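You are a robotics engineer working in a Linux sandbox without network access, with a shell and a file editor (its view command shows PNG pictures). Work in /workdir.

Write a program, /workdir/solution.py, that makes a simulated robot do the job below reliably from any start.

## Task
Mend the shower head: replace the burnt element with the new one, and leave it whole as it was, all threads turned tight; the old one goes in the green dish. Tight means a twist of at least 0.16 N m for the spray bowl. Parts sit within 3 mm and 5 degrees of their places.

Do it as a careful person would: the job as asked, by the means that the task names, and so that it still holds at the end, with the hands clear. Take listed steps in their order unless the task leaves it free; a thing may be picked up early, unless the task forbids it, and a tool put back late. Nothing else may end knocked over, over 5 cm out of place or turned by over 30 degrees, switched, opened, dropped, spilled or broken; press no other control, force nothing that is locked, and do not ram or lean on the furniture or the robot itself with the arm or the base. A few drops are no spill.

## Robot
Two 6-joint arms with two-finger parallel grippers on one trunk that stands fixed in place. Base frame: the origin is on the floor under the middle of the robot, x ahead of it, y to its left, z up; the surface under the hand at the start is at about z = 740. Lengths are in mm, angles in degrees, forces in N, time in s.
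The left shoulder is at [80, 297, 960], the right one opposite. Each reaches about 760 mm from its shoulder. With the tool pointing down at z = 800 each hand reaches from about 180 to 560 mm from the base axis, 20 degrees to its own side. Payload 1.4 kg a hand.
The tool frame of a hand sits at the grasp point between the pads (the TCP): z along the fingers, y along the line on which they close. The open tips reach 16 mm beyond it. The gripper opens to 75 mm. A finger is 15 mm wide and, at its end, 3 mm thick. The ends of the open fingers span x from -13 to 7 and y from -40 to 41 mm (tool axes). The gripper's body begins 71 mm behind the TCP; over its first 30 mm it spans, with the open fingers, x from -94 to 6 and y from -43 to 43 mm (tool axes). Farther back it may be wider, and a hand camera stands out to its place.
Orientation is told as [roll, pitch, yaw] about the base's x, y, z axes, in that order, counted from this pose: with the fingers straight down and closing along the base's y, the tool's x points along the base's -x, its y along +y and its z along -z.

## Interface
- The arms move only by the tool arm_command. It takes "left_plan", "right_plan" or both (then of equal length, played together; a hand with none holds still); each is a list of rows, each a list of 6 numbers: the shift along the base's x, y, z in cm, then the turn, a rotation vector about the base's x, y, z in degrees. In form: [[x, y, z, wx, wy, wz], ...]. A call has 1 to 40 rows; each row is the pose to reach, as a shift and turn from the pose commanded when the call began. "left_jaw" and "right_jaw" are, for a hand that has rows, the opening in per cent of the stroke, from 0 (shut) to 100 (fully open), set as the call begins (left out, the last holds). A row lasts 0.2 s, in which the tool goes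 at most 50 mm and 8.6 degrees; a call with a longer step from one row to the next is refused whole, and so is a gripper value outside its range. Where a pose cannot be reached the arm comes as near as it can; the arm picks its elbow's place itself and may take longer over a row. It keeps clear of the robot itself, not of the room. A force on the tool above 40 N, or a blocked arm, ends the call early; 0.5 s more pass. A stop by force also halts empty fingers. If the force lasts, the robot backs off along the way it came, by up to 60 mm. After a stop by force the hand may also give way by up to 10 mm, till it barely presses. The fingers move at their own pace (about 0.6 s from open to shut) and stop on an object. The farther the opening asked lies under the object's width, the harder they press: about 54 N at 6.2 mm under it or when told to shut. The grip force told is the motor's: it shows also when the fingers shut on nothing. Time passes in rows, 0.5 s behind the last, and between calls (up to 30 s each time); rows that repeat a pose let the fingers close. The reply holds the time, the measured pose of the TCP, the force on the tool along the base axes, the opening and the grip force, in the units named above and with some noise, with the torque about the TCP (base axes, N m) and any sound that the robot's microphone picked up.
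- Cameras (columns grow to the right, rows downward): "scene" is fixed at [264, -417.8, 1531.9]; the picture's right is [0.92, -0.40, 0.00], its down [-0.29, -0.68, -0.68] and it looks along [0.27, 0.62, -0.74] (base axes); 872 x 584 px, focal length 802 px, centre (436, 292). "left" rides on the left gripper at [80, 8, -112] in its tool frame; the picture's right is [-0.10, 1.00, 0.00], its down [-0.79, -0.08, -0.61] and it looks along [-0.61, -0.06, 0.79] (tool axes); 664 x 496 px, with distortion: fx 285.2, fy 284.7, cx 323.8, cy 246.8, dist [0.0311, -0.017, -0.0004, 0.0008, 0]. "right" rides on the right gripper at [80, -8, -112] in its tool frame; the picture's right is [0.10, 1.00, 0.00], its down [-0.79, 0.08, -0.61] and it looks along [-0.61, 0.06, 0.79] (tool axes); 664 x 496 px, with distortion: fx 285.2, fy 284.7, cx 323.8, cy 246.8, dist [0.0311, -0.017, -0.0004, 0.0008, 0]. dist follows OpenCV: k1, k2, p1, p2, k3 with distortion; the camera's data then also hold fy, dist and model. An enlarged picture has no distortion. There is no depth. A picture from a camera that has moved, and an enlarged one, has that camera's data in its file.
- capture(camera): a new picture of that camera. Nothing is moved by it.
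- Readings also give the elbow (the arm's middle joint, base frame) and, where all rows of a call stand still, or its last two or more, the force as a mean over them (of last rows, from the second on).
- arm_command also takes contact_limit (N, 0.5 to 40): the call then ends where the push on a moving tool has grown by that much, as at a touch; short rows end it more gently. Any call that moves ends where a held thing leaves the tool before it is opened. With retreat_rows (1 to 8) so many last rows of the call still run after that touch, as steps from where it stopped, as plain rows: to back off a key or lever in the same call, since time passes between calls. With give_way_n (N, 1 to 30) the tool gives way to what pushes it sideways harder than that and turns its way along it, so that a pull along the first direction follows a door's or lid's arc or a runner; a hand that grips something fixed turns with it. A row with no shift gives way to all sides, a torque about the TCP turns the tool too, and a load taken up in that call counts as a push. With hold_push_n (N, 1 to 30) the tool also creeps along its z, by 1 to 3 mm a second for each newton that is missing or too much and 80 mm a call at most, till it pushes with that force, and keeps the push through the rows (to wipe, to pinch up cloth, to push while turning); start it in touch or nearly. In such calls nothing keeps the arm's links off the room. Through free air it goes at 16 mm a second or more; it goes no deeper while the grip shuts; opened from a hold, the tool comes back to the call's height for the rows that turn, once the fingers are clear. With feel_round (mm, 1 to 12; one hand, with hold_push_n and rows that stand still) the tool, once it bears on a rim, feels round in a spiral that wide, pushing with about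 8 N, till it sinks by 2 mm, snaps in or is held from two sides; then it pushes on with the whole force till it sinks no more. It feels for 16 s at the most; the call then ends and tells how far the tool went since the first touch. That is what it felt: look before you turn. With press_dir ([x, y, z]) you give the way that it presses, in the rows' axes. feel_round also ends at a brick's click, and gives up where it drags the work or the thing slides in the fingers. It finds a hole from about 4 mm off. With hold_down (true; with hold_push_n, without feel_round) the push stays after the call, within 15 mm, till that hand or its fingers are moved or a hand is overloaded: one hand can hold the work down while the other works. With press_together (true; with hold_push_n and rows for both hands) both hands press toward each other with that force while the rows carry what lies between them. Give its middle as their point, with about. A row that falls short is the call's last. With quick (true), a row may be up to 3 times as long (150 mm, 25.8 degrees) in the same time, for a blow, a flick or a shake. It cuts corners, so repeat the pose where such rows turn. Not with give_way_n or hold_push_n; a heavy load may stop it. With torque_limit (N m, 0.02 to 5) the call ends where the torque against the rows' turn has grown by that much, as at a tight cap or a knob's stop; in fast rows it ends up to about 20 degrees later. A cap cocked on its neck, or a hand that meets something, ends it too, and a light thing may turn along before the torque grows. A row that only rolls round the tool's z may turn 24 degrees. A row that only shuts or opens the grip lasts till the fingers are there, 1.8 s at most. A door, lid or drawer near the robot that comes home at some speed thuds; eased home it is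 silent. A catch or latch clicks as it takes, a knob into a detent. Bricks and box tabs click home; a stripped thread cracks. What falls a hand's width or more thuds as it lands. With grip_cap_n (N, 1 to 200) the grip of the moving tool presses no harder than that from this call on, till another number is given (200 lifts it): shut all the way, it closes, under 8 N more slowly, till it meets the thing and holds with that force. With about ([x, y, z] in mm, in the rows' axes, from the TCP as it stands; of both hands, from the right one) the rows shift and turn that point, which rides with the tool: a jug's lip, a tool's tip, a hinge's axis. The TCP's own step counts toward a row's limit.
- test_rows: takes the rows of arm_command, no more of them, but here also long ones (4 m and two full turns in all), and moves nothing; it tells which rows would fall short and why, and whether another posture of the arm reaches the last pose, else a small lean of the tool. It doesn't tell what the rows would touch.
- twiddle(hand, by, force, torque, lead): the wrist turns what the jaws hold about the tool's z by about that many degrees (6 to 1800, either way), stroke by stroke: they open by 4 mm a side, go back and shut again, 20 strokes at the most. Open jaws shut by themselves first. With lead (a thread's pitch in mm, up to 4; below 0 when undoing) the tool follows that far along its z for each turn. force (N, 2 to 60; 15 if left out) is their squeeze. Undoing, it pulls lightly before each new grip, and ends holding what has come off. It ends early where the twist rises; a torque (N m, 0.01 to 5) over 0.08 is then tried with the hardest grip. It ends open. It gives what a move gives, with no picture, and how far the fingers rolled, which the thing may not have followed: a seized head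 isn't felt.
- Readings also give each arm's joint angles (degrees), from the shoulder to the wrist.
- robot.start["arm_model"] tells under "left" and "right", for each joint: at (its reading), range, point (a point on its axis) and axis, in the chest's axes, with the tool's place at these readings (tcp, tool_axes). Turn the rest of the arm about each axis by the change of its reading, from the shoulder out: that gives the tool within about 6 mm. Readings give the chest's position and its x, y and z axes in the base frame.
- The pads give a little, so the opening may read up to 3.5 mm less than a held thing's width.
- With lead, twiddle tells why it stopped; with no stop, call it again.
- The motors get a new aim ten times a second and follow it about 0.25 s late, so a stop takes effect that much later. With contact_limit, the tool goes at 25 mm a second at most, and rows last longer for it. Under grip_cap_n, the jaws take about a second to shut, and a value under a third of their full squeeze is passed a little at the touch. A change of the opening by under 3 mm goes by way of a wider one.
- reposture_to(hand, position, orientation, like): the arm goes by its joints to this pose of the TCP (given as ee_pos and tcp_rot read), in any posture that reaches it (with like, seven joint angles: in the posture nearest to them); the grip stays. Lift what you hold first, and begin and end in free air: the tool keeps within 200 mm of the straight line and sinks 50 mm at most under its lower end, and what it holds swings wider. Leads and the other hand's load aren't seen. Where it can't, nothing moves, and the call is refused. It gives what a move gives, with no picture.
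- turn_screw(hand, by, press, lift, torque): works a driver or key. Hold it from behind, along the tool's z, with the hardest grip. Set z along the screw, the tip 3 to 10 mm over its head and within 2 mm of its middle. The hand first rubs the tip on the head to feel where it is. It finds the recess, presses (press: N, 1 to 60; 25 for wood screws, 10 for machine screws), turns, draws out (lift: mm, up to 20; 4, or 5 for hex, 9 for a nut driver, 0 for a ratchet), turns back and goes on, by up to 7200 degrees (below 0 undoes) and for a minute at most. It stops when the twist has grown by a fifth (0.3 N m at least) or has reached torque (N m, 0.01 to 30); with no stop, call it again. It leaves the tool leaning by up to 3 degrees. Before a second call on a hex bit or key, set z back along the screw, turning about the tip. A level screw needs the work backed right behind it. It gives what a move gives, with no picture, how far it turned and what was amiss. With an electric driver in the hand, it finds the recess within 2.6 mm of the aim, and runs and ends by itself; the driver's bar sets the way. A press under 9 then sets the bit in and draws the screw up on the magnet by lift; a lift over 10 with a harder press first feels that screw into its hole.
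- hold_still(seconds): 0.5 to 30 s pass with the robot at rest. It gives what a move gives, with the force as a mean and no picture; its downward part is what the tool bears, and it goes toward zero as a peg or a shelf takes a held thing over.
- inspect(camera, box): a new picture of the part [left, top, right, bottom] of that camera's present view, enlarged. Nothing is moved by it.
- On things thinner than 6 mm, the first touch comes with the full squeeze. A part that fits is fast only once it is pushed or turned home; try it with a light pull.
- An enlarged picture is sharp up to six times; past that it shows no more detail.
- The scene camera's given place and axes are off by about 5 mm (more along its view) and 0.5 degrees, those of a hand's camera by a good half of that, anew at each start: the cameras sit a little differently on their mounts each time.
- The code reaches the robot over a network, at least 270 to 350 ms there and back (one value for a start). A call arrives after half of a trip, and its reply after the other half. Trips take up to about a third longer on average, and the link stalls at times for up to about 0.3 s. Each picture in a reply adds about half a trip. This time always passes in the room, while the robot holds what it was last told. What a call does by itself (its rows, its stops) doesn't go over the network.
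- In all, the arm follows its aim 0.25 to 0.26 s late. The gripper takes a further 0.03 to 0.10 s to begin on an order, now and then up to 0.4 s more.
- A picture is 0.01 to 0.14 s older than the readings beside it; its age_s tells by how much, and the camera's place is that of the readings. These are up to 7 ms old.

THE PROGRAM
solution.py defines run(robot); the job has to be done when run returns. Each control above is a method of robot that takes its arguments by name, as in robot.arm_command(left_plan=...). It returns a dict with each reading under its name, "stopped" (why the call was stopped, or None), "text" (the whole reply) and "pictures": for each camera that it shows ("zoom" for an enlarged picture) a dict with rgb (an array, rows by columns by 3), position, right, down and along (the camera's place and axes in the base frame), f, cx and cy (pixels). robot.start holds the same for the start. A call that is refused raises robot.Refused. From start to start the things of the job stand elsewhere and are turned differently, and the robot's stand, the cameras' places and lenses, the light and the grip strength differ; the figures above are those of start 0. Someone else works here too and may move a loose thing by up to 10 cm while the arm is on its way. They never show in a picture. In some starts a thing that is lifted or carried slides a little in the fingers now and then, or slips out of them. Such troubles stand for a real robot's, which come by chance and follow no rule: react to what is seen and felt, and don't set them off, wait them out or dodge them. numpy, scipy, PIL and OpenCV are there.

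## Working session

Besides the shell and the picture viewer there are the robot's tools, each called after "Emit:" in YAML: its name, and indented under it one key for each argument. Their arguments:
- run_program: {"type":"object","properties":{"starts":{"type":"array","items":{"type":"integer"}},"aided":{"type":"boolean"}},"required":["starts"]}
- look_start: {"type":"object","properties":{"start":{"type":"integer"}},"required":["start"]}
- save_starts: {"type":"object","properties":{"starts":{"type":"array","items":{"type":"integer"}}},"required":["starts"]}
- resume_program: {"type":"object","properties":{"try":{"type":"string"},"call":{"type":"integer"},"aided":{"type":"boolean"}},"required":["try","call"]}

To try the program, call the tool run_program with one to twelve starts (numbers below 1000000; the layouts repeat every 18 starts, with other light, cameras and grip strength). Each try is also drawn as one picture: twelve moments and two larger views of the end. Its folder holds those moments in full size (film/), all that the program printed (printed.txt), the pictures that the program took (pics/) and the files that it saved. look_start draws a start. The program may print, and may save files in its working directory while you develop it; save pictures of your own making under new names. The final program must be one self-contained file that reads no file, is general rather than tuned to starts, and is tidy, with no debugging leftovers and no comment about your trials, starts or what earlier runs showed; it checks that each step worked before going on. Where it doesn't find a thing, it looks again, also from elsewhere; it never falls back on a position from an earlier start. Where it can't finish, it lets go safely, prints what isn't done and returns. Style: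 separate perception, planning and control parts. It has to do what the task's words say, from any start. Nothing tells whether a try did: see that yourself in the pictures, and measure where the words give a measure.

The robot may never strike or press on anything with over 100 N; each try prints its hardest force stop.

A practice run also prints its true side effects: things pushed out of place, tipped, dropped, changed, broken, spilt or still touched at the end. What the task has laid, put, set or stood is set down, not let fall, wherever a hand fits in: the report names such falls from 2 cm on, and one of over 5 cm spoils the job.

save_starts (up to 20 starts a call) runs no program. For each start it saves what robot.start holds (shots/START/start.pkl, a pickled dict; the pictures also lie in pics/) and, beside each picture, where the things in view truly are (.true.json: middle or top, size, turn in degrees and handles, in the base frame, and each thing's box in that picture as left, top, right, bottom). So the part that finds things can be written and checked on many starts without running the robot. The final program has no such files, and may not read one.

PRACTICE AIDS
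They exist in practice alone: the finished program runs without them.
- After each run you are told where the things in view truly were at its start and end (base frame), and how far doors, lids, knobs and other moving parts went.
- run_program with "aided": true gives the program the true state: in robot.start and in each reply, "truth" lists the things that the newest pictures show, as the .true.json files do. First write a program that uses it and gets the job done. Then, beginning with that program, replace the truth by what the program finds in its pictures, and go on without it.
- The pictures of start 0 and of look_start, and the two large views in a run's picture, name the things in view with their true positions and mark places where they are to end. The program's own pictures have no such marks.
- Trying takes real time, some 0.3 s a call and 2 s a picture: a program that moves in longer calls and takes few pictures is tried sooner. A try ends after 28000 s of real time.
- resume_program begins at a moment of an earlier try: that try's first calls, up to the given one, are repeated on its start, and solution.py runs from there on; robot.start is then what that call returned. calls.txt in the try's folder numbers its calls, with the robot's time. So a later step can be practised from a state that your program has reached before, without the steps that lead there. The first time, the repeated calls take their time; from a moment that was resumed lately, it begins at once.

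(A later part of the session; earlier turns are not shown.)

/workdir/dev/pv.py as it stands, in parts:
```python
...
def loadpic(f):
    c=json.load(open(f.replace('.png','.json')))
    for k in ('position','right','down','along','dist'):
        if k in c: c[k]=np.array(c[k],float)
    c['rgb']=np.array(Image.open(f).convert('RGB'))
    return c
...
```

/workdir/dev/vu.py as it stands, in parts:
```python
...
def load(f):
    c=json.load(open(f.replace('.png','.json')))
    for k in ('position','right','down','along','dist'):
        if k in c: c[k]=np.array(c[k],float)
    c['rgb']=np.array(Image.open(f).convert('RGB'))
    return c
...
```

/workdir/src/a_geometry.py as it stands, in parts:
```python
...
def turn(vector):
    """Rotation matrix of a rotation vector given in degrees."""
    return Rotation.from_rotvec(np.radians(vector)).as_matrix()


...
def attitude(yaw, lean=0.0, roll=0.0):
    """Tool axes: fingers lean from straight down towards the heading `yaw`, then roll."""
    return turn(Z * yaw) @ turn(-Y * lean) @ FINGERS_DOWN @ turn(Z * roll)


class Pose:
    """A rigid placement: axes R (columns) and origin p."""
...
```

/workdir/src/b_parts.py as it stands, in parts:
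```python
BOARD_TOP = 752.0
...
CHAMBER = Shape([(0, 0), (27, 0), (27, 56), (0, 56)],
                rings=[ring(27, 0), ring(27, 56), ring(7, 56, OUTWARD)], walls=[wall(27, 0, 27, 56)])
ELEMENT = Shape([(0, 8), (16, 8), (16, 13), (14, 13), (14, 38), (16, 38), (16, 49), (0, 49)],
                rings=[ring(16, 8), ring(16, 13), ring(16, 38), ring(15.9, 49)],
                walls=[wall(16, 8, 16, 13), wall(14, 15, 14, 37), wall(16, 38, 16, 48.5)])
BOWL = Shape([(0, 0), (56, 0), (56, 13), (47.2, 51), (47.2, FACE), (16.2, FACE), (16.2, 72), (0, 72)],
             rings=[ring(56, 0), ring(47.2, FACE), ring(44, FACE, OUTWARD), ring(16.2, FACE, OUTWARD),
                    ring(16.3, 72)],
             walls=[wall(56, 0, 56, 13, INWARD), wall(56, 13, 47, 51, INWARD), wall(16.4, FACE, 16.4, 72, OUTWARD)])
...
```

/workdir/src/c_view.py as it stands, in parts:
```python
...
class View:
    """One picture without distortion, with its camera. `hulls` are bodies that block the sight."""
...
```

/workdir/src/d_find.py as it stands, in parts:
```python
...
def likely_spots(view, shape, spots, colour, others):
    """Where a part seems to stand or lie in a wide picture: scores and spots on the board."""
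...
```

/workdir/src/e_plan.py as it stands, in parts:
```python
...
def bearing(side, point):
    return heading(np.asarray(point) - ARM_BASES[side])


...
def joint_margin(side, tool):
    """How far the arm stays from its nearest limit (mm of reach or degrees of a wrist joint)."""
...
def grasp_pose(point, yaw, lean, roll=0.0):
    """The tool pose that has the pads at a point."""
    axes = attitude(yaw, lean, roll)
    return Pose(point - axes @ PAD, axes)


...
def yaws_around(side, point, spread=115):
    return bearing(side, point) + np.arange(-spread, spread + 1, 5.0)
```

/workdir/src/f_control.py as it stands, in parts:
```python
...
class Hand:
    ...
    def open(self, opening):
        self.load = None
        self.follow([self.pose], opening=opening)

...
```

View /workdir/pics/m.png

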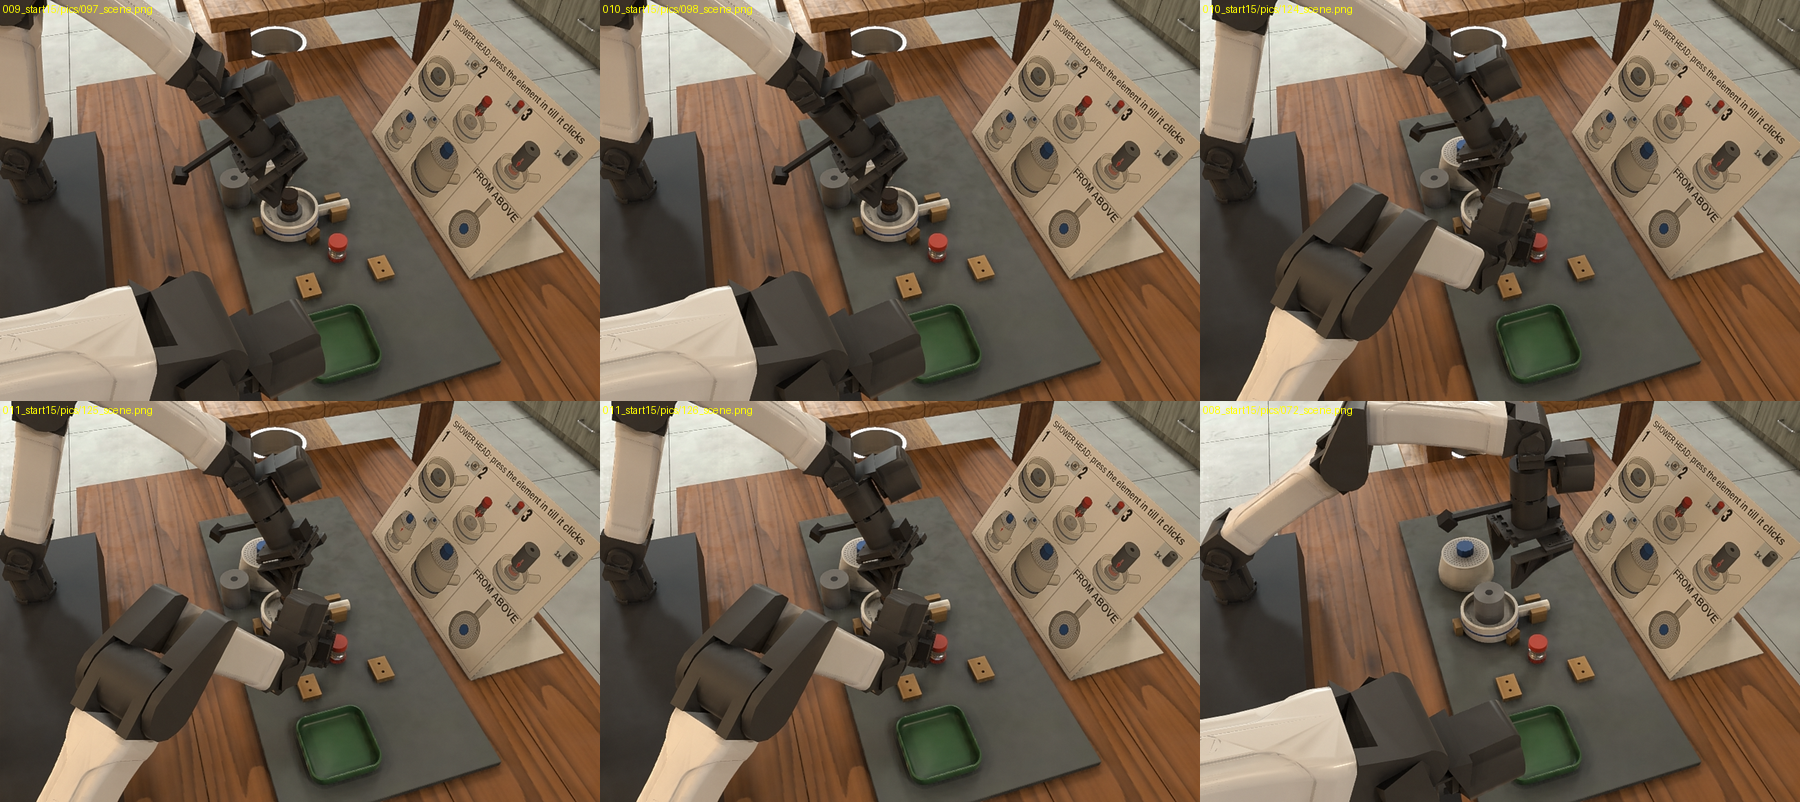

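```bash
cd /workdir && cat > /tmp/t.py <<'E'
exec(open('/workdir/dev/pv.py').read())
def grid(c): return [np.array([c[0]+x,c[1]+y,BOARD_TOP]) for x in np.arange(-120,181,60) for y in np.arange(-330,331,60)]
for f in ('runs/009_start15/pics/097_scene.png','runs/010_start15/pics/124_scene.png','runs/008_start15/pics/072_scene.png'):
    v=View(loadpic(f))
    for n,sh,col in (('ch',CHAMBER,None),('bowl',BOWL,is_blue),('new',ELEMENT,is_red),('burnt',ELEMENT,None)):
        t=time.time(); r=likely_spots(v,sh,grid((475,190)),col,[])
        print(f[5:20],n,round(time.time()-t,1),[(round(s,2),p[:2].round().tolist()) for s,p in r[:5]])
for k in range(18):
    T=json.load(open(f'shots/{k}/pics/000_scene.true.json'))['things']; T={o['name']:o for o in T}
    if 'new element' not in T: continue
    v=View(loadpic(f'shots/{k}/pics/000_scene.png'))
    r=likely_spots(v,ELEMENT,grid(T['spray bowl']['centre']),is_red,[])
    print(k,T['new element']['centre'],[(round(s,2),p[:2].round().tolist()) for s,p in r[:3]])
E
python /tmp/t.py; grep -h TRUE runs/009_start15/printed.txt | tail -3
```

```text
009_start15/pic ch 4.5 [(0.68, [386.0, 271.0]), (0.59, [396.0, 329.0]), (0.48, [379.0, 589.0]), (0.46, [435.0, 379.0]), (0.46, [383.0, 181.0])]
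009_start15/pic bowl 4.6 []
009_start15/pic new 3.1 [(0.72, [523.0, 80.0]), (0.4, [525.0, 115.0]), (0.25, [547.0, 102.0])]
009_start15/pic burnt 3.2 [(0.72, [523.0, 80.0]), (0.63, [475.0, 209.0]), (0.5, [507.0, 444.0]), (0.48, [490.0, 245.0]), (0.47, [509.0, 414.0])]
010_start15/pic ch 4.5 [(0.69, [387.0, 273.0]), (0.57, [396.0, 329.0]), (0.49, [382.0, -85.0]), (0.47, [382.0, 369.0]), (0.45, [438.0, 243.0])]
010_start15/pic bowl 4.5 []
010_start15/pic new 3.4 [(0.61, [523.0, 78.0])]
010_start15/pic burnt 3.3 [(0.61, [523.0, 78.0]), (0.53, [443.0, 207.0]), (0.5, [510.0, 106.0]), (0.48, [455.0, 227.0]), (0.48, [494.0, 302.0])]
008_start15/pic ch 4.9 [(0.72, [473.0, 208.0]), (0.54, [485.0, 262.0]), (0.49, [708.0, 452.0]), (0.49, [556.0, 416.0]), (0.49, [592.0, 441.0])]
008_start15/pic bowl 4.4 [(0.65, [461.0, 331.0])]
008_start15/pic new 3.6 [(0.73, [524.0, 79.0]), (0.4, [525.0, 115.0]), (0.25, [547.0, 102.0])]
008_start15/pic burnt 3.7 [(0.73, [524.0, 79.0]), (0.53, [560.0, 434.0]), (0.52, [454.0, 474.0]), (0.49, [464.0, 353.0]), (0.49, [565.0, 405.0])]
0 [519.0, 87.0, 776.0] [(0.73, [521.0, 82.0]), (0.46, [530.0, 114.0])]
1 [474.0, -28.0, 776.0] [(0.73, [471.0, -32.0])]
2 [428.0, 244.0, 776.0] [(0.72, [426.0, 240.0]), (0.3, [427.0, 209.0])]
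3 [430.0, -50.0, 776.0] [(0.73, [429.0, -49.0])]
4 [449.0, 36.0, 776.0] [(0.49, [472.0, 69.0]), (0.48, [452.0, 40.0])]
5 [457.0, 153.0, 768.0] [(0.67, [451.0, 150.0])]
6 [610.0, 122.0, 776.0] [(0.75, [615.0, 133.0])]
7 [428.0, 121.0, 776.0] [(0.74, [424.0, 137.0])]
8 [560.0, 0.0, 776.0] [(0.75, [541.0, 4.0])]
9 [374.0, 106.0, 776.0] [(0.73, [373.0, 104.0])]
10 [537.0, 28.0, 776.0] [(0.72, [525.0, 38.0])]
11 [579.0, 16.0, 776.0] [(0.75, [582.0, 10.0])]
12 [427.0, 98.0, 768.0] [(0.49, [437.0, 96.0])]
13 [465.0, 10.0, 776.0] [(0.77, [457.0, 10.0])]
14 [433.0, -92.0, 776.0] [(0.73, [432.0, -103.0]), (0.33, [454.0, -64.0])]
15 [532.0, 87.0, 776.0] [(0.73, [524.0, 81.0]), (0.4, [525.0, 115.0]), (0.25, [547.0, 102.0])]
16 [498.0, 121.0, 776.0] [(0.72, [504.0, 127.0]), (0.57, [526.0, 167.0])]
17 [493.0, 79.0, 776.0] [(0.71, [482.0, 81.0]), (0.49, [490.0, 119.0])]
```

```bash
cd /workdir && grep -v inspect runs/021_start14/printed.txt | cut -c1-260 | sed -n '/checkpoint open/,$p' | head -70; cat > /tmp/t.py <<'E'
exec(open('/workdir/dev/pv.py').read()); exec(open('/workdir/src/e_plan.py').read())
for c in ((525,40),(525,140),(525,240),(475,140),(475,240)):
    p=np.array([*c,752.])
    for side in('left','right'):
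        b=bearing(side,p)
        def rng(h,lean):
            ok=[int(round(y-b)) for y in yaws_around(side,p) if joint_margin(side,grasp_pose(p+Z*h,y,lean))>8]
            return (min(ok),max(ok),len(ok)) if ok else None
        axes=attitude(b,50,90 if side=='right' else -90); tip=p+Z*45-38*turn(Z*b)@X
        y=b+25; eye=Pose(p+turn(Z*y)@[-220,0,246],attitude(y,36))
        print(c,side,round(b),'ins54',rng(76,54),'ins66',rng(76,66),'pull30',rng(76,30),'brace',round(joint_margin(side,Pose(tip-axes@Z*16,axes))),'watch',round(joint_margin(side,eye)))
E
python /tmp/t.py
```

```text
=== checkpoint open at call 164
[165] t=367.2 arm_ right 2 [ 0.9 -1.1  0.5  0.1 -0.   0.2] {'right_jaw': 100.0} -> p=[165.1, -499.1, 959.2] r=[0.0, -5.0, -60.1] F=[-2.1, 2.4, -1.8] Tz=-0.04 w=74.5 g=0.2 
[166] t=371.3 arm_ left 14 [   6.  -171.9   34.4  -57.4    6.3   50.9] {'left_jaw': 0.0} -> p=[475.8, 53.9, 869.2] r=[-50.4, -0.3, 60.3] F=[0.3, 0.2, 1.3] Tz=-0.05 w=0.0 g=31.8 
      fit HOUSING p=[522.5  36.6 758.2] d=[-0.4  9.   6.2] tilt=[ 0.5  0.9 57.3] yaw=2.9 share=0.86 n=407
[168] t=374.9 arm_ left 8 [  4.4  10.8 -33.9  -1.8   0.3  -0.7]  -> p=[481.6, 65.9, 834.4] r=[-50.9, 1.8, 60.4] F=[-2.4, 0.9, 1.5] Tz=0.06 w=0.0 g=31.7 
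      fit HOUSING p=[523.9  38.4 758.2] d=[ 0.3 -0.  -0.1] tilt=[-0.  -0.1 57.3] yaw=2.9 share=0.82 n=442
[170] t=378.4 arm_ left 7 [ -0.8  -0.8 -15.    0.1  -0.5  -0.8]  -> p=[481.1, 65.4, 820.0] r=[-51.3, 1.5, 60.1] F=[-1.8, 0.5, 2.0] Tz=0.02 w=0.0 g=30.9 
[171] t=382.3 arm_ left 15 [0. 0. 0. 0. 0. 0.] {'hold_push_n': 15.0, 'press_dir': [0, 0, -1], 'hold_down': True} -> p=[492.8, 53.8, 801.9] r=[-58.3, 1.8, 57.9] F=[-9.9, 7.6, 15.4] Tz=0.13 w=0.0 g=31.4 
      TRUE [('shower housing', [557.0, 39.0, 774.0], -90.0, 0)]
[172] t=388.2 arm_ right 24 [354.5 523.7 -81.6  -3.3 -35.9 106.5] {'right_jaw': 100.0} -> p=[520.2, 23.9, 880.2] r=[-0.3, -36.1, 49.2] F=[-5.2, -3.6, -0.4] Tz=-0.07 w=74.5 g=0.1 
      fit ELEMENT p=[526.   28.8 774.1] d=[ 3.1  1.1 -8.9] tilt=[ 3.5  2.7 57.1] yaw=2.8 share=0.79 n=144
[174] t=392.7 arm_ right 11 [  9.4   6.5 -35.1  -2.5   3.8   0.4] {'right_jaw': 73.33333333333333} -> p=[528.8, 29.0, 845.1] r=[1.3, -31.1, 49.1] F=[-0.6, 0.1, 2.2] Tz=-0.08 w=54.5 g=0.1 
      fit ELEMENT p=[533.4  31.7 776.6] d=[ 1.  -2.   1.6] tilt=[ 0.2 -0.1 57.3] yaw=2.9 share=0.90 n=280
[176] t=396.3 arm_ right 8 [  1.7  -0.5 -18.2   0.6  -0.3  -0.4]  -> p=[529.5, 28.2, 826.5] r=[1.3, -31.4, 49.0] F=[-2.9, -1.4, 1.2] Tz=-0.02 w=54.5 g=0.0 
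      fit ELEMENT p=[533.8  31.1 776.8] d=[ 0.2 -0.5  0.2] tilt=[-0.1 -0.1 57.3] yaw=2.9 share=0.91 n=280
[178] t=399.7 arm_ right 2 [0. 0. 0. 0. 0. 0.] {'grip_cap_n': 45.0, 'right_jaw': 0.0} -> p=[530.7, 27.6, 826.0] r=[1.2, -31.5, 49.0] F=[-5.9, -3.7, 1.8] Tz=-0.04 w=30.7 g=41.2 ['heard: pop']
[179] t=402.4 arm_ right 9 [ 0.  0. 45.  0.  0.  0.]  -> p=[531.9, 28.8, 866.2] r=[1.3, -31.7, 49.0] F=[2.4, 1.6, -1.9] Tz=-0.03 w=30.7 g=41.4 
      TRUE [('burnt element', [528.0, 41.0, 847.0], -90.0, 0), ('shower housing', [558.0, 40.0, 774.0], -90.0, 0)]
[180] t=403.9 arm_ left 3 [ 0.  0. 30.  0.  0.  0.]  -> p=[485.4, 60.5, 809.0] r=[-53.7, 1.7, 59.3] F=[3.3, -1.4, -1.3] Tz=-0.02 w=0.0 g=30.5 
[181] t=409.4 arm_ left 23 [-320.4  439.5  151.    32.5   43.2    2.2] {'left_jaw': 100.0} -> p=[164.3, 503.3, 954.3] r=[1.3, -5.8, 60.4] F=[-1.5, -2.6, -1.7] Tz=0.04 w=75.0 g=0.0 
[182] t=410.8 hold left   {'seconds': 0.5} -> p=[163.8, 503.4, 954.7] r=[1.4, -5.7, 60.3] F=[0.0, -1.8, -1.4] Tz=0.03 w=75.0 g=0.1 
=== checkpoint pulled at call 182
[183] t=413.8 arm_ right 11 [ -13.2 -263.6  -16.5   -0.3    0.7  -41.8]  -> p=[514.9, -234.9, 848.0] r=[1.6, -30.1, 8.1] F=[3.5, 0.7, -0.7] Tz=0.08 w=30.7 g=41.3 
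[184] capture {'camera': 'right'}
dish [ 518.2 -225.4  756. ] 0.7236941710825132
[185] t=416.1 arm_ right 4 [ -1.3   8.7 -31.   -3.   -2.2   0.1]  -> p=[514.0, -227.3, 822.1] r=[-2.0, -32.3, 9.8] F=[-0.7, 0.4, 1.1] Tz=0.03 w=30.7 g=40.8 
[186] t=420.0 arm_ right 15 [0. 0. 0. 0. 0. 0.] {'hold_push_n': 2.0, 'press_dir': [0, 0, -1]} -> p=[514.3, -227.4, 797.8] r=[-2.1, -32.2, 9.8] F=[-0.1, -0.8, 0.4] Tz=0.05 w=30.7 g=41.1 
      TRUE [('burnt element', [519.0, -225.0, 784.0], -131.0, 2), ('green dish', [526.0, -225.0, 763.0], -90.0, 0)]
[187] t=421.5 arm_ right 2 [0. 0. 0. 0. 0. 0.] {'right_jaw': 73.33333333333333} -> p=[514.9, -227.5, 797.9] r=[-2.1, -32.5, 9.7] F=[0.4, -0.7, 1.4] Tz=0.03 w=54.7 g=0.0 
[188] t=423.4 arm_ right 5 [ 0.  0. 50.  0.  0.  0.]  -> p=[517.8, -225.9, 844.9] r=[-2.1, -33.1, 9.9] F=[-0.1, -0.8, -1.4] Tz=0.03 w=54.7 g=0.0 
[189] capture {'camera': 'right'}
      TRUE [('burnt element', [503.0, -201.0, 772.0], -129.0, 90), ('green dish', [525.0, -225.0, 763.0], -90.0, 0)]
[190] t=428.6 arm_ right 19 [-352.4 -274.1  115.1   14.6   26.   -67.8] {'right_jaw': 100.0} -> p=[164.1, -502.7, 962.7] r=[-0.7, -5.5, -61.1] F=[-0.9, 2.9, -1.6] Tz=-0.06 w=75.0 g=0.1 
[191] t=430.0 hold left   {'seconds': 0.5} -> p=[163.7, 503.9, 955.0] r=[1.4, -5.7, 60.2] F=[0.2, -0.2, -0.7] Tz=0.02 w=75.0 g=0.1 
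=== checkpoint discarded at call 191
[192] t=431.9 arm_ left 25 [ 266.3 -598.2 -109.8    5.1  -55.6 -100.5] {'left_jaw': 100.0} -> p=[189.2, 434.6, 856.9] r=[1.3, -9.7, 47.3] F=[0.4, 1.3, -0.7] Tz=-0.08 w=75.0 g=0.1 ["left hand out of reach, approached as far as the arm can: row 5 (row 5: the arm
      fit ELEMENT p=[ 431.7 -127.6  729.4] d=[ -2.7 -28.7 -22.6] tilt=[ 0.   0.  57.3] yaw=0.0 share=0.00 n=0
Traceback (most recent call last):
  File "solution.py", line 1333, in run
    j.reach_for(L,j.new,yaw,lean)
    ~~~~~~~~~~~^^^^^^^^^^^^^^^^^^
  File "solution.py", line 1017, in reach_for
    self.sight(hand, part, 35)
    ~~~~~~~~~~^^^^^^^^^^^^^^^^
  File "solution.py", line 992, in sight
    raise Lost(f"the {part.name} isn't where it was")
<run_path>.Lost: the new element isn't where it was
(525, 40) left -29 ins54 (-75, 75, 31) ins66 (-75, 75, 31) pull30 (-75, 75, 31) brace 33 watch 38
(525, 40) right 36 ins54 (-65, 65, 27) ins66 (-65, 65, 27) pull30 (-45, 45, 19) brace 32 watch 39
(525, 140) left -19 ins54 (-85, 85, 35) ins66 (-80, 80, 33) pull30 (-90, 90, 37) brace 33 watch 35
(525, 140) right 43 ins54 (-45, 45, 19) ins66 (-55, 55, 23) pull30 None brace 31 watch 36
(525, 240) left -7 ins54 (-85, 85, 35) ins66 (-80, 80, 33) pull30 (-100, 100, 41) brace 34 watch 33
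(525, 240) right 49 ins54 None ins66 (-25, 25, 11) pull30 None brace 31 watch 24
(475, 140) left -21 ins54 (-85, 85, 35) ins66 (-80, 80, 33) pull30 (-100, 100, 41) brace 34 watch 30
(475, 140) right 47 ins54 (-55, 55, 23) ins66 (-60, 60, 25) pull30 None brace 32 watch 38
(475, 240) left -8 ins54 (-85, 85, 35) ins66 (-75, 75, 31) pull30 (-100, 100, 41) brace 35 watch 27
(475, 240) right 52 ins54 (-25, 25, 11) ins66 (-40, 40, 17) pull30 None brace 31 watch 33
```

```bash
cd /workdir && tail -42 runs/029_start14/printed.txt | grep -v inspect | cut -c1-250; echo ======; grep -v inspect runs/030_start14/printed.txt | cut -c1-250 | tail -40; grep -n "turned\|gap" runs/018_start14/printed.txt
```

```text
STEP 6 yaw -60.3815106322545 T [0.14, -0.09, 0.88] F [-5.0, 1.7, 0.0] bowl 25.964658207831818 [ 0.1  0.  35.8]
      TRUE [('spray bowl', [526.0, 42.0, 825.0], -95.0, 1), ('shower housing', [557.0, 41.0, 775.0], -91.0, 1)]
[412] t=874.0 arm_ left 2 [ 0.2  0.1  0.  -0.  -0.  -2.5]  -> p=[522.9, 46.8, 865.6] r=[-2.6, -32.2, -62.2] F=[-4.6, 1.6, 1.6] Tz=0.62 w=33.1 g=33.9 
[413] t=875.9 hold left   {'seconds': 1.0} -> p=[522.9, 46.8, 865.5] r=[-2.5, -32.2, -62.6] F=[-5.7, 0.5, -1.2] Tz=0.65 w=33.0 g=34.0 
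      fit BOWL p=[535.3  36.3 785.3] d=[ 0.2  0.1 -0.4] tilt=[ 0.1  0.2 57.3] yaw=-0.0 share=0.75 n=364
      dots p=[535.2  36.2 785.6] tilt=[-0.   0.1] yaw=26.0 share=0.96 n=102
      fit HOUSING_SIDE p=[535.1  36.1 749.7] d=[-0. -0.  0.] tilt=[-0.1  0.1 57.3] yaw=0.7 share=0.64 n=106
STEP 7 yaw -63.83046876336552 T [0.11, -0.08, 0.65] F [-5.7, 0.5, -1.2] bowl 26.00703176095377 [ 0.1  0.1 35.8]
      TRUE [('spray bowl', [526.0, 42.0, 825.0], -95.0, 1), ('shower housing', [557.0, 41.0, 775.0], -91.0, 1)]
[415] t=878.8 arm_ left 2 [ 0.2  0.1  0.   0.   0.  -2.5]  -> p=[523.2, 46.8, 865.5] r=[-2.6, -31.9, -65.3] F=[-6.6, 0.6, -0.6] Tz=0.56 w=33.1 g=34.9 
[416] t=880.8 hold left   {'seconds': 1.0} -> p=[523.1, 46.7, 865.5] r=[-2.6, -31.9, -65.4] F=[-5.6, 1.4, -0.1] Tz=0.57 w=33.0 g=34.7 
      fit BOWL p=[535.1  36.4 785.1] d=[ 0.3  0.1 -0.4] tilt=[ 0.1  0.2 57.3] yaw=-0.0 share=0.75 n=364
      dots p=[534.9  36.3 785.4] tilt=[0.  0.1] yaw=26.0 share=0.96 n=102
      fit HOUSING_SIDE p=[534.8  36.3 749.6] d=[ 0. -0. -0.] tilt=[-0.  -0.  57.3] yaw=0.7 share=0.64 n=106
STEP 8 yaw -66.66783476525673 T [0.11, -0.13, 0.57] F [-5.6, 1.4, -0.1] bowl 26.004889064412488 [ 0.1  0.1 35.8]
      TRUE [('spray bowl', [526.0, 42.0, 825.0], -95.0, 1), ('shower housing', [557.0, 41.0, 775.0], -91.0, 1)]
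[418] t=883.6 arm_ left 2 [ 0.2  0.1  0.  -0.   0.  -2.5]  -> p=[523.9, 46.6, 865.3] r=[-2.7, -32.1, -67.4] F=[-6.6, 0.4, -1.0] Tz=0.71 w=33.0 g=34.4 
[419] t=885.4 hold left   {'seconds': 1.0} -> p=[523.9, 46.6, 865.3] r=[-2.7, -32.1, -67.5] F=[-4.7, 0.1, 0.4] Tz=0.71 w=33.0 g=34.8 
      fit BOWL p=[535.   36.4 785.1] d=[ 0.2  0.2 -0.4] tilt=[ 0.2  0.2 57.3] yaw=-0.0 share=0.76 n=366
      dots p=[534.9  36.3 785.3] tilt=[0.1 0.1] yaw=26.0 share=0.96 n=102
      fit HOUSING_SIDE p=[534.8  36.3 749.5] d=[ 0.   0.1 -0. ] tilt=[ 0.   0.  57.3] yaw=0.7 share=0.64 n=106
STEP 9 yaw -68.82528309666296 T [0.07, -0.1, 0.71] F [-4.7, 0.1, 0.4] bowl 25.986828625067545 [ 0.1  0.  35.9]
      TRUE [('spray bowl', [526.0, 42.0, 825.0], -95.0, 1), ('shower housing', [557.0, 41.0, 775.0], -91.0, 1)]
[421] t=888.4 arm_ left 2 [ 0.2  0.   0.  -0.  -0.  -2.5]  -> p=[524.0, 46.7, 865.5] r=[-2.9, -31.6, -69.5] F=[-5.5, 0.4, -0.7] Tz=0.75 w=33.0 g=34.9 
[422] t=890.2 hold left   {'seconds': 1.0} -> p=[523.9, 46.7, 865.5] r=[-2.9, -31.7, -69.7] F=[-5.7, 0.2, 0.4] Tz=0.72 w=33.5 g=34.1 
      fit BOWL p=[535.   36.5 785.2] d=[ 0.2  0.1 -0.3] tilt=[ 0.1  0.3 57.3] yaw=-0.0 share=0.75 n=362
      dots p=[534.9  36.5 785.5] tilt=[0.  0.2] yaw=26.0 share=0.96 n=102
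      fit HOUSING_SIDE p=[534.8  36.4 749.6] d=[-0.  0.  0.] tilt=[ 0.   0.1 57.3] yaw=0.7 share=0.63 n=105
STEP 10 yaw -71.1075375434412 T [0.11, -0.11, 0.72] F [-5.7, 0.2, 0.4] bowl 25.999540363513116 [ 0.1  0.  35.9]
      TRUE [('spray bowl', [526.0, 42.0, 825.0], -95.0, 1), ('shower housing', [557.0, 41.0, 775.0], -91.0, 1)]
[424] t=893.3 arm_ left 2 [ 0.2  0.   0.   0.  -0.  -2.5]  -> p=[524.1, 48.1, 865.6] r=[-3.1, -31.8, -71.5] F=[-5.4, 1.5, -0.2] Tz=0.74 w=33.2 g=34.3 
[425] t=895.1 hold left   {'seconds': 1.0} -> p=[524.1, 48.0, 865.6] r=[-3.1, -31.8, -71.6] F=[-6.7, 0.6, -1.0] Tz=0.76 w=33.3 g=34.0 
      fit BOWL p=[535.   36.8 785.4] d=[ 0.2  0.1 -0.3] tilt=[ 0.1  0.3 57.3] yaw=-0.0 share=0.74 n=359
      dots p=[534.9  36.7 785.7] tilt=[-0.   0.2] yaw=26.0 share=0.94 n=100
      fit HOUSING_SIDE p=[534.9  36.7 749.7] d=[ 0.  0. -0.] tilt=[-0.   0.1 57.3] yaw=0.7 share=0.63 n=105
STEP 11 yaw -73.11133104373604 T [0.04, -0.07, 0.76] F [-6.7, 0.6, -1.0] bowl 25.99752758948917 [-0.  -0.1 36. ]
      TRUE [('spray bowl', [526.0, 42.0, 825.0], -95.0, 1), ('shower housing', [557.0, 41.0, 775.0], -91.0, 1)]
======
      fit BOWL p=[533.8  33.8 783.1] d=[-1.6 -1.4 -2.8] tilt=[-0.7 -0.6 57.3] yaw=-0.0 share=0.81 n=389
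      dots p=[533.7  33.7 783.3] tilt=[-0.8 -0.6] yaw=-6.4 share=0.93 n=99
      fit HOUSING_SIDE p=[535.   34.9 745.3] d=[-0.3 -0.3 -0.5] tilt=[-0.1 -0.3 57.3] yaw=0.7 share=0.63 n=97
FREE [-1.3 -1.  37.9] [-0.7 -0.3 57.3]
[420] t=898.7 arm_ left 8 [  1.6  -3.2 -19.2  -0.8  -0.3  -0.1]  -> p=[521.3, 33.7, 867.8] r=[-2.4, -32.6, 31.0] F=[-6.1, 3.2, 0.0] Tz=-0.05 w=56.6 g=0.1 
      fit BOWL p=[524.7  34.5 792.2] d=[-0.4 -0.7  0.2] tilt=[ 0.1  0.1 57.3] yaw=-65.4 share=0.83 n=303
      dots p=[524.6  34.5 792.4] tilt=[0. 0.] yaw=-65.4 share=0.99 n=92
[422] t=902.6 arm_ left 2 [0. 0. 0. 0. 0. 0.] {'grip_cap_n': 40.0, 'left_jaw': 0.0} -> p=[522.0, 33.2, 867.7] r=[-2.7, -32.6, 31.2] F=[3.9, -3.2, 5.4] Tz=0.05 w=33.1 g=33.6 
[423] t=904.1 arm_ left 26 [   0.7   12.7   -6.9    2.3   -2.1 -120. ] {'torque_limit': 0.25} -> p=[522.2, 34.4, 868.1] r=[-3.3, -33.0, 29.3] F=[-4.0, 2.9, -2.5] Tz=-0.19 w=32.9 g=33.0 ['stopped in row 3 (left hand): the torque grew by the amount ask
      fit BOWL p=[533.3  33.9 782.3] d=[-1.3  0.5 -1.9] tilt=[-0.3  0.2 57.3] yaw=0.0 share=0.64 n=305
      dots p=[533.4  34.  782.4] tilt=[-0.4  0.1] yaw=-7.0 share=0.69 n=73
      fit HOUSING_SIDE p=[534.2  34.6 745.2] d=[-0.3  1.2  0.9] tilt=[-0.   0.1 57.3] yaw=0.7 share=0.60 n=97
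STROKE 9 stopped in row 3 (left hand): the torque grew by the amount asked; the commanded pose is now the measured one turned 2.236536998661709 h [-0.8 -0.7 37.2] [0.07, -0.05, -0.19]
      TRUE [('spray bowl', [526.0, 40.0, 824.0], -128.0, 0), ('shower housing', [557.0, 40.0, 775.0], -90.0, 0)]
[425] t=907.5 hold left   {'seconds': 0.5} -> p=[522.2, 34.3, 868.1] r=[-3.4, -33.0, 29.6] F=[-3.9, 3.2, -2.8] Tz=-0.17 w=32.9 g=33.2 
=== checkpoint stopped at call 425
[426] t=908.8 arm_ left 2 [-0.1  0.2  0.   0.  -0.  -2.5]  -> p=[522.4, 35.6, 868.1] r=[-3.3, -33.2, 28.9] F=[3.9, -5.2, 3.1] Tz=0.16 w=32.9 g=33.0 
STEP 0 yaw 27.113393707252474 T [0.14, 0.09, 0.16]
[427] capture {'camera': 'left'}
      TRUE [('spray bowl', [525.0, 40.0, 824.0], -128.0, 0), ('shower housing', [557.0, 40.0, 775.0], -90.0, 0)]
[428] t=910.6 arm_ left 2 [-0.1  0.2  0.   0.   0.  -2.5]  -> p=[521.9, 36.3, 868.2] r=[-3.8, -33.4, 28.7] F=[3.7, -3.6, 4.5] Tz=0.64 w=32.9 g=33.3 
STEP 1 yaw 26.63268373387821 T [0.2, 0.26, 0.64]
[429] capture {'camera': 'left'}
      TRUE [('spray bowl', [525.0, 41.0, 824.0], -129.0, 0), ('shower housing', [556.0, 40.0, 775.0], -91.0, 0)]
[430] t=912.4 arm_ left 2 [-0.1  0.2  0.   0.   0.  -2.5]  -> p=[521.9, 37.4, 868.0] r=[-4.0, -33.3, 26.6] F=[2.6, -4.0, 3.9] Tz=0.67 w=32.9 g=33.4 
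STEP 2 yaw 24.433404338701994 T [0.22, 0.29, 0.67]
[431] capture {'camera': 'left'}
      TRUE [('spray bowl', [525.0, 42.0, 824.0], -129.0, 0), ('shower housing', [556.0, 41.0, 775.0], -91.0, 0)]
[432] t=914.2 arm_ left 2 [-0.1  0.2  0.  -0.  -0.  -2.5]  -> p=[522.1, 37.7, 868.0] r=[-4.4, -33.4, 24.6] F=[2.9, -4.3, 3.4] Tz=0.75 w=33.1 g=33.7 
STEP 3 yaw 22.21465651186912 T [0.17, 0.25, 0.75]
[433] capture {'camera': 'left'}
      TRUE [('spray bowl', [525.0, 42.0, 824.0], -129.0, 0), ('shower housing', [556.0, 41.0, 775.0], -91.0, 0)]
[434] t=916.0 arm_ left 2 [-0.1  0.2  0.  -0.  -0.  -2.5]  -> p=[522.2, 37.3, 868.1] r=[-4.2, -33.5, 22.4] F=[3.2, -2.8, 1.9] Tz=0.72 w=33.1 g=33.2 
STEP 4 yaw 20.120382000679637 T [0.12, 0.21, 0.72]
[435] capture {'camera': 'left'}
      TRUE [('spray bowl', [525.0, 41.0, 824.0], -129.0, 0), ('shower housing', [556.0, 41.0, 775.0], -91.0, 0)]
[436] t=917.7 arm_ left 2 [-0.1  0.2  0.  -0.  -0.  -2.5]  -> p=[523.2, 37.9, 868.1] r=[-4.3, -33.7, 19.6] F=[4.5, -4.5, 1.4] Tz=0.7 w=33.1 g=33.4 
STEP 5 yaw 17.258772452500267 T [0.23, 0.24, 0.7]
[437] capture {'camera': 'left'}
      TRUE [('spray bowl', [525.0, 42.0, 824.0], -129.0, 0), ('shower housing', [556.0, 41.0, 775.0], -91.0, 0)]
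110:turned 119.90448228791055
127:turned 239.40290130572427
144:turned 358.6684553481367
165:turned 477.6817531297761
194:turned 597.5855116744995
211:turned 717.0759605897651
228:turned 836.2385084187661
260:gap [-2.1 -3.7 49.9]
```

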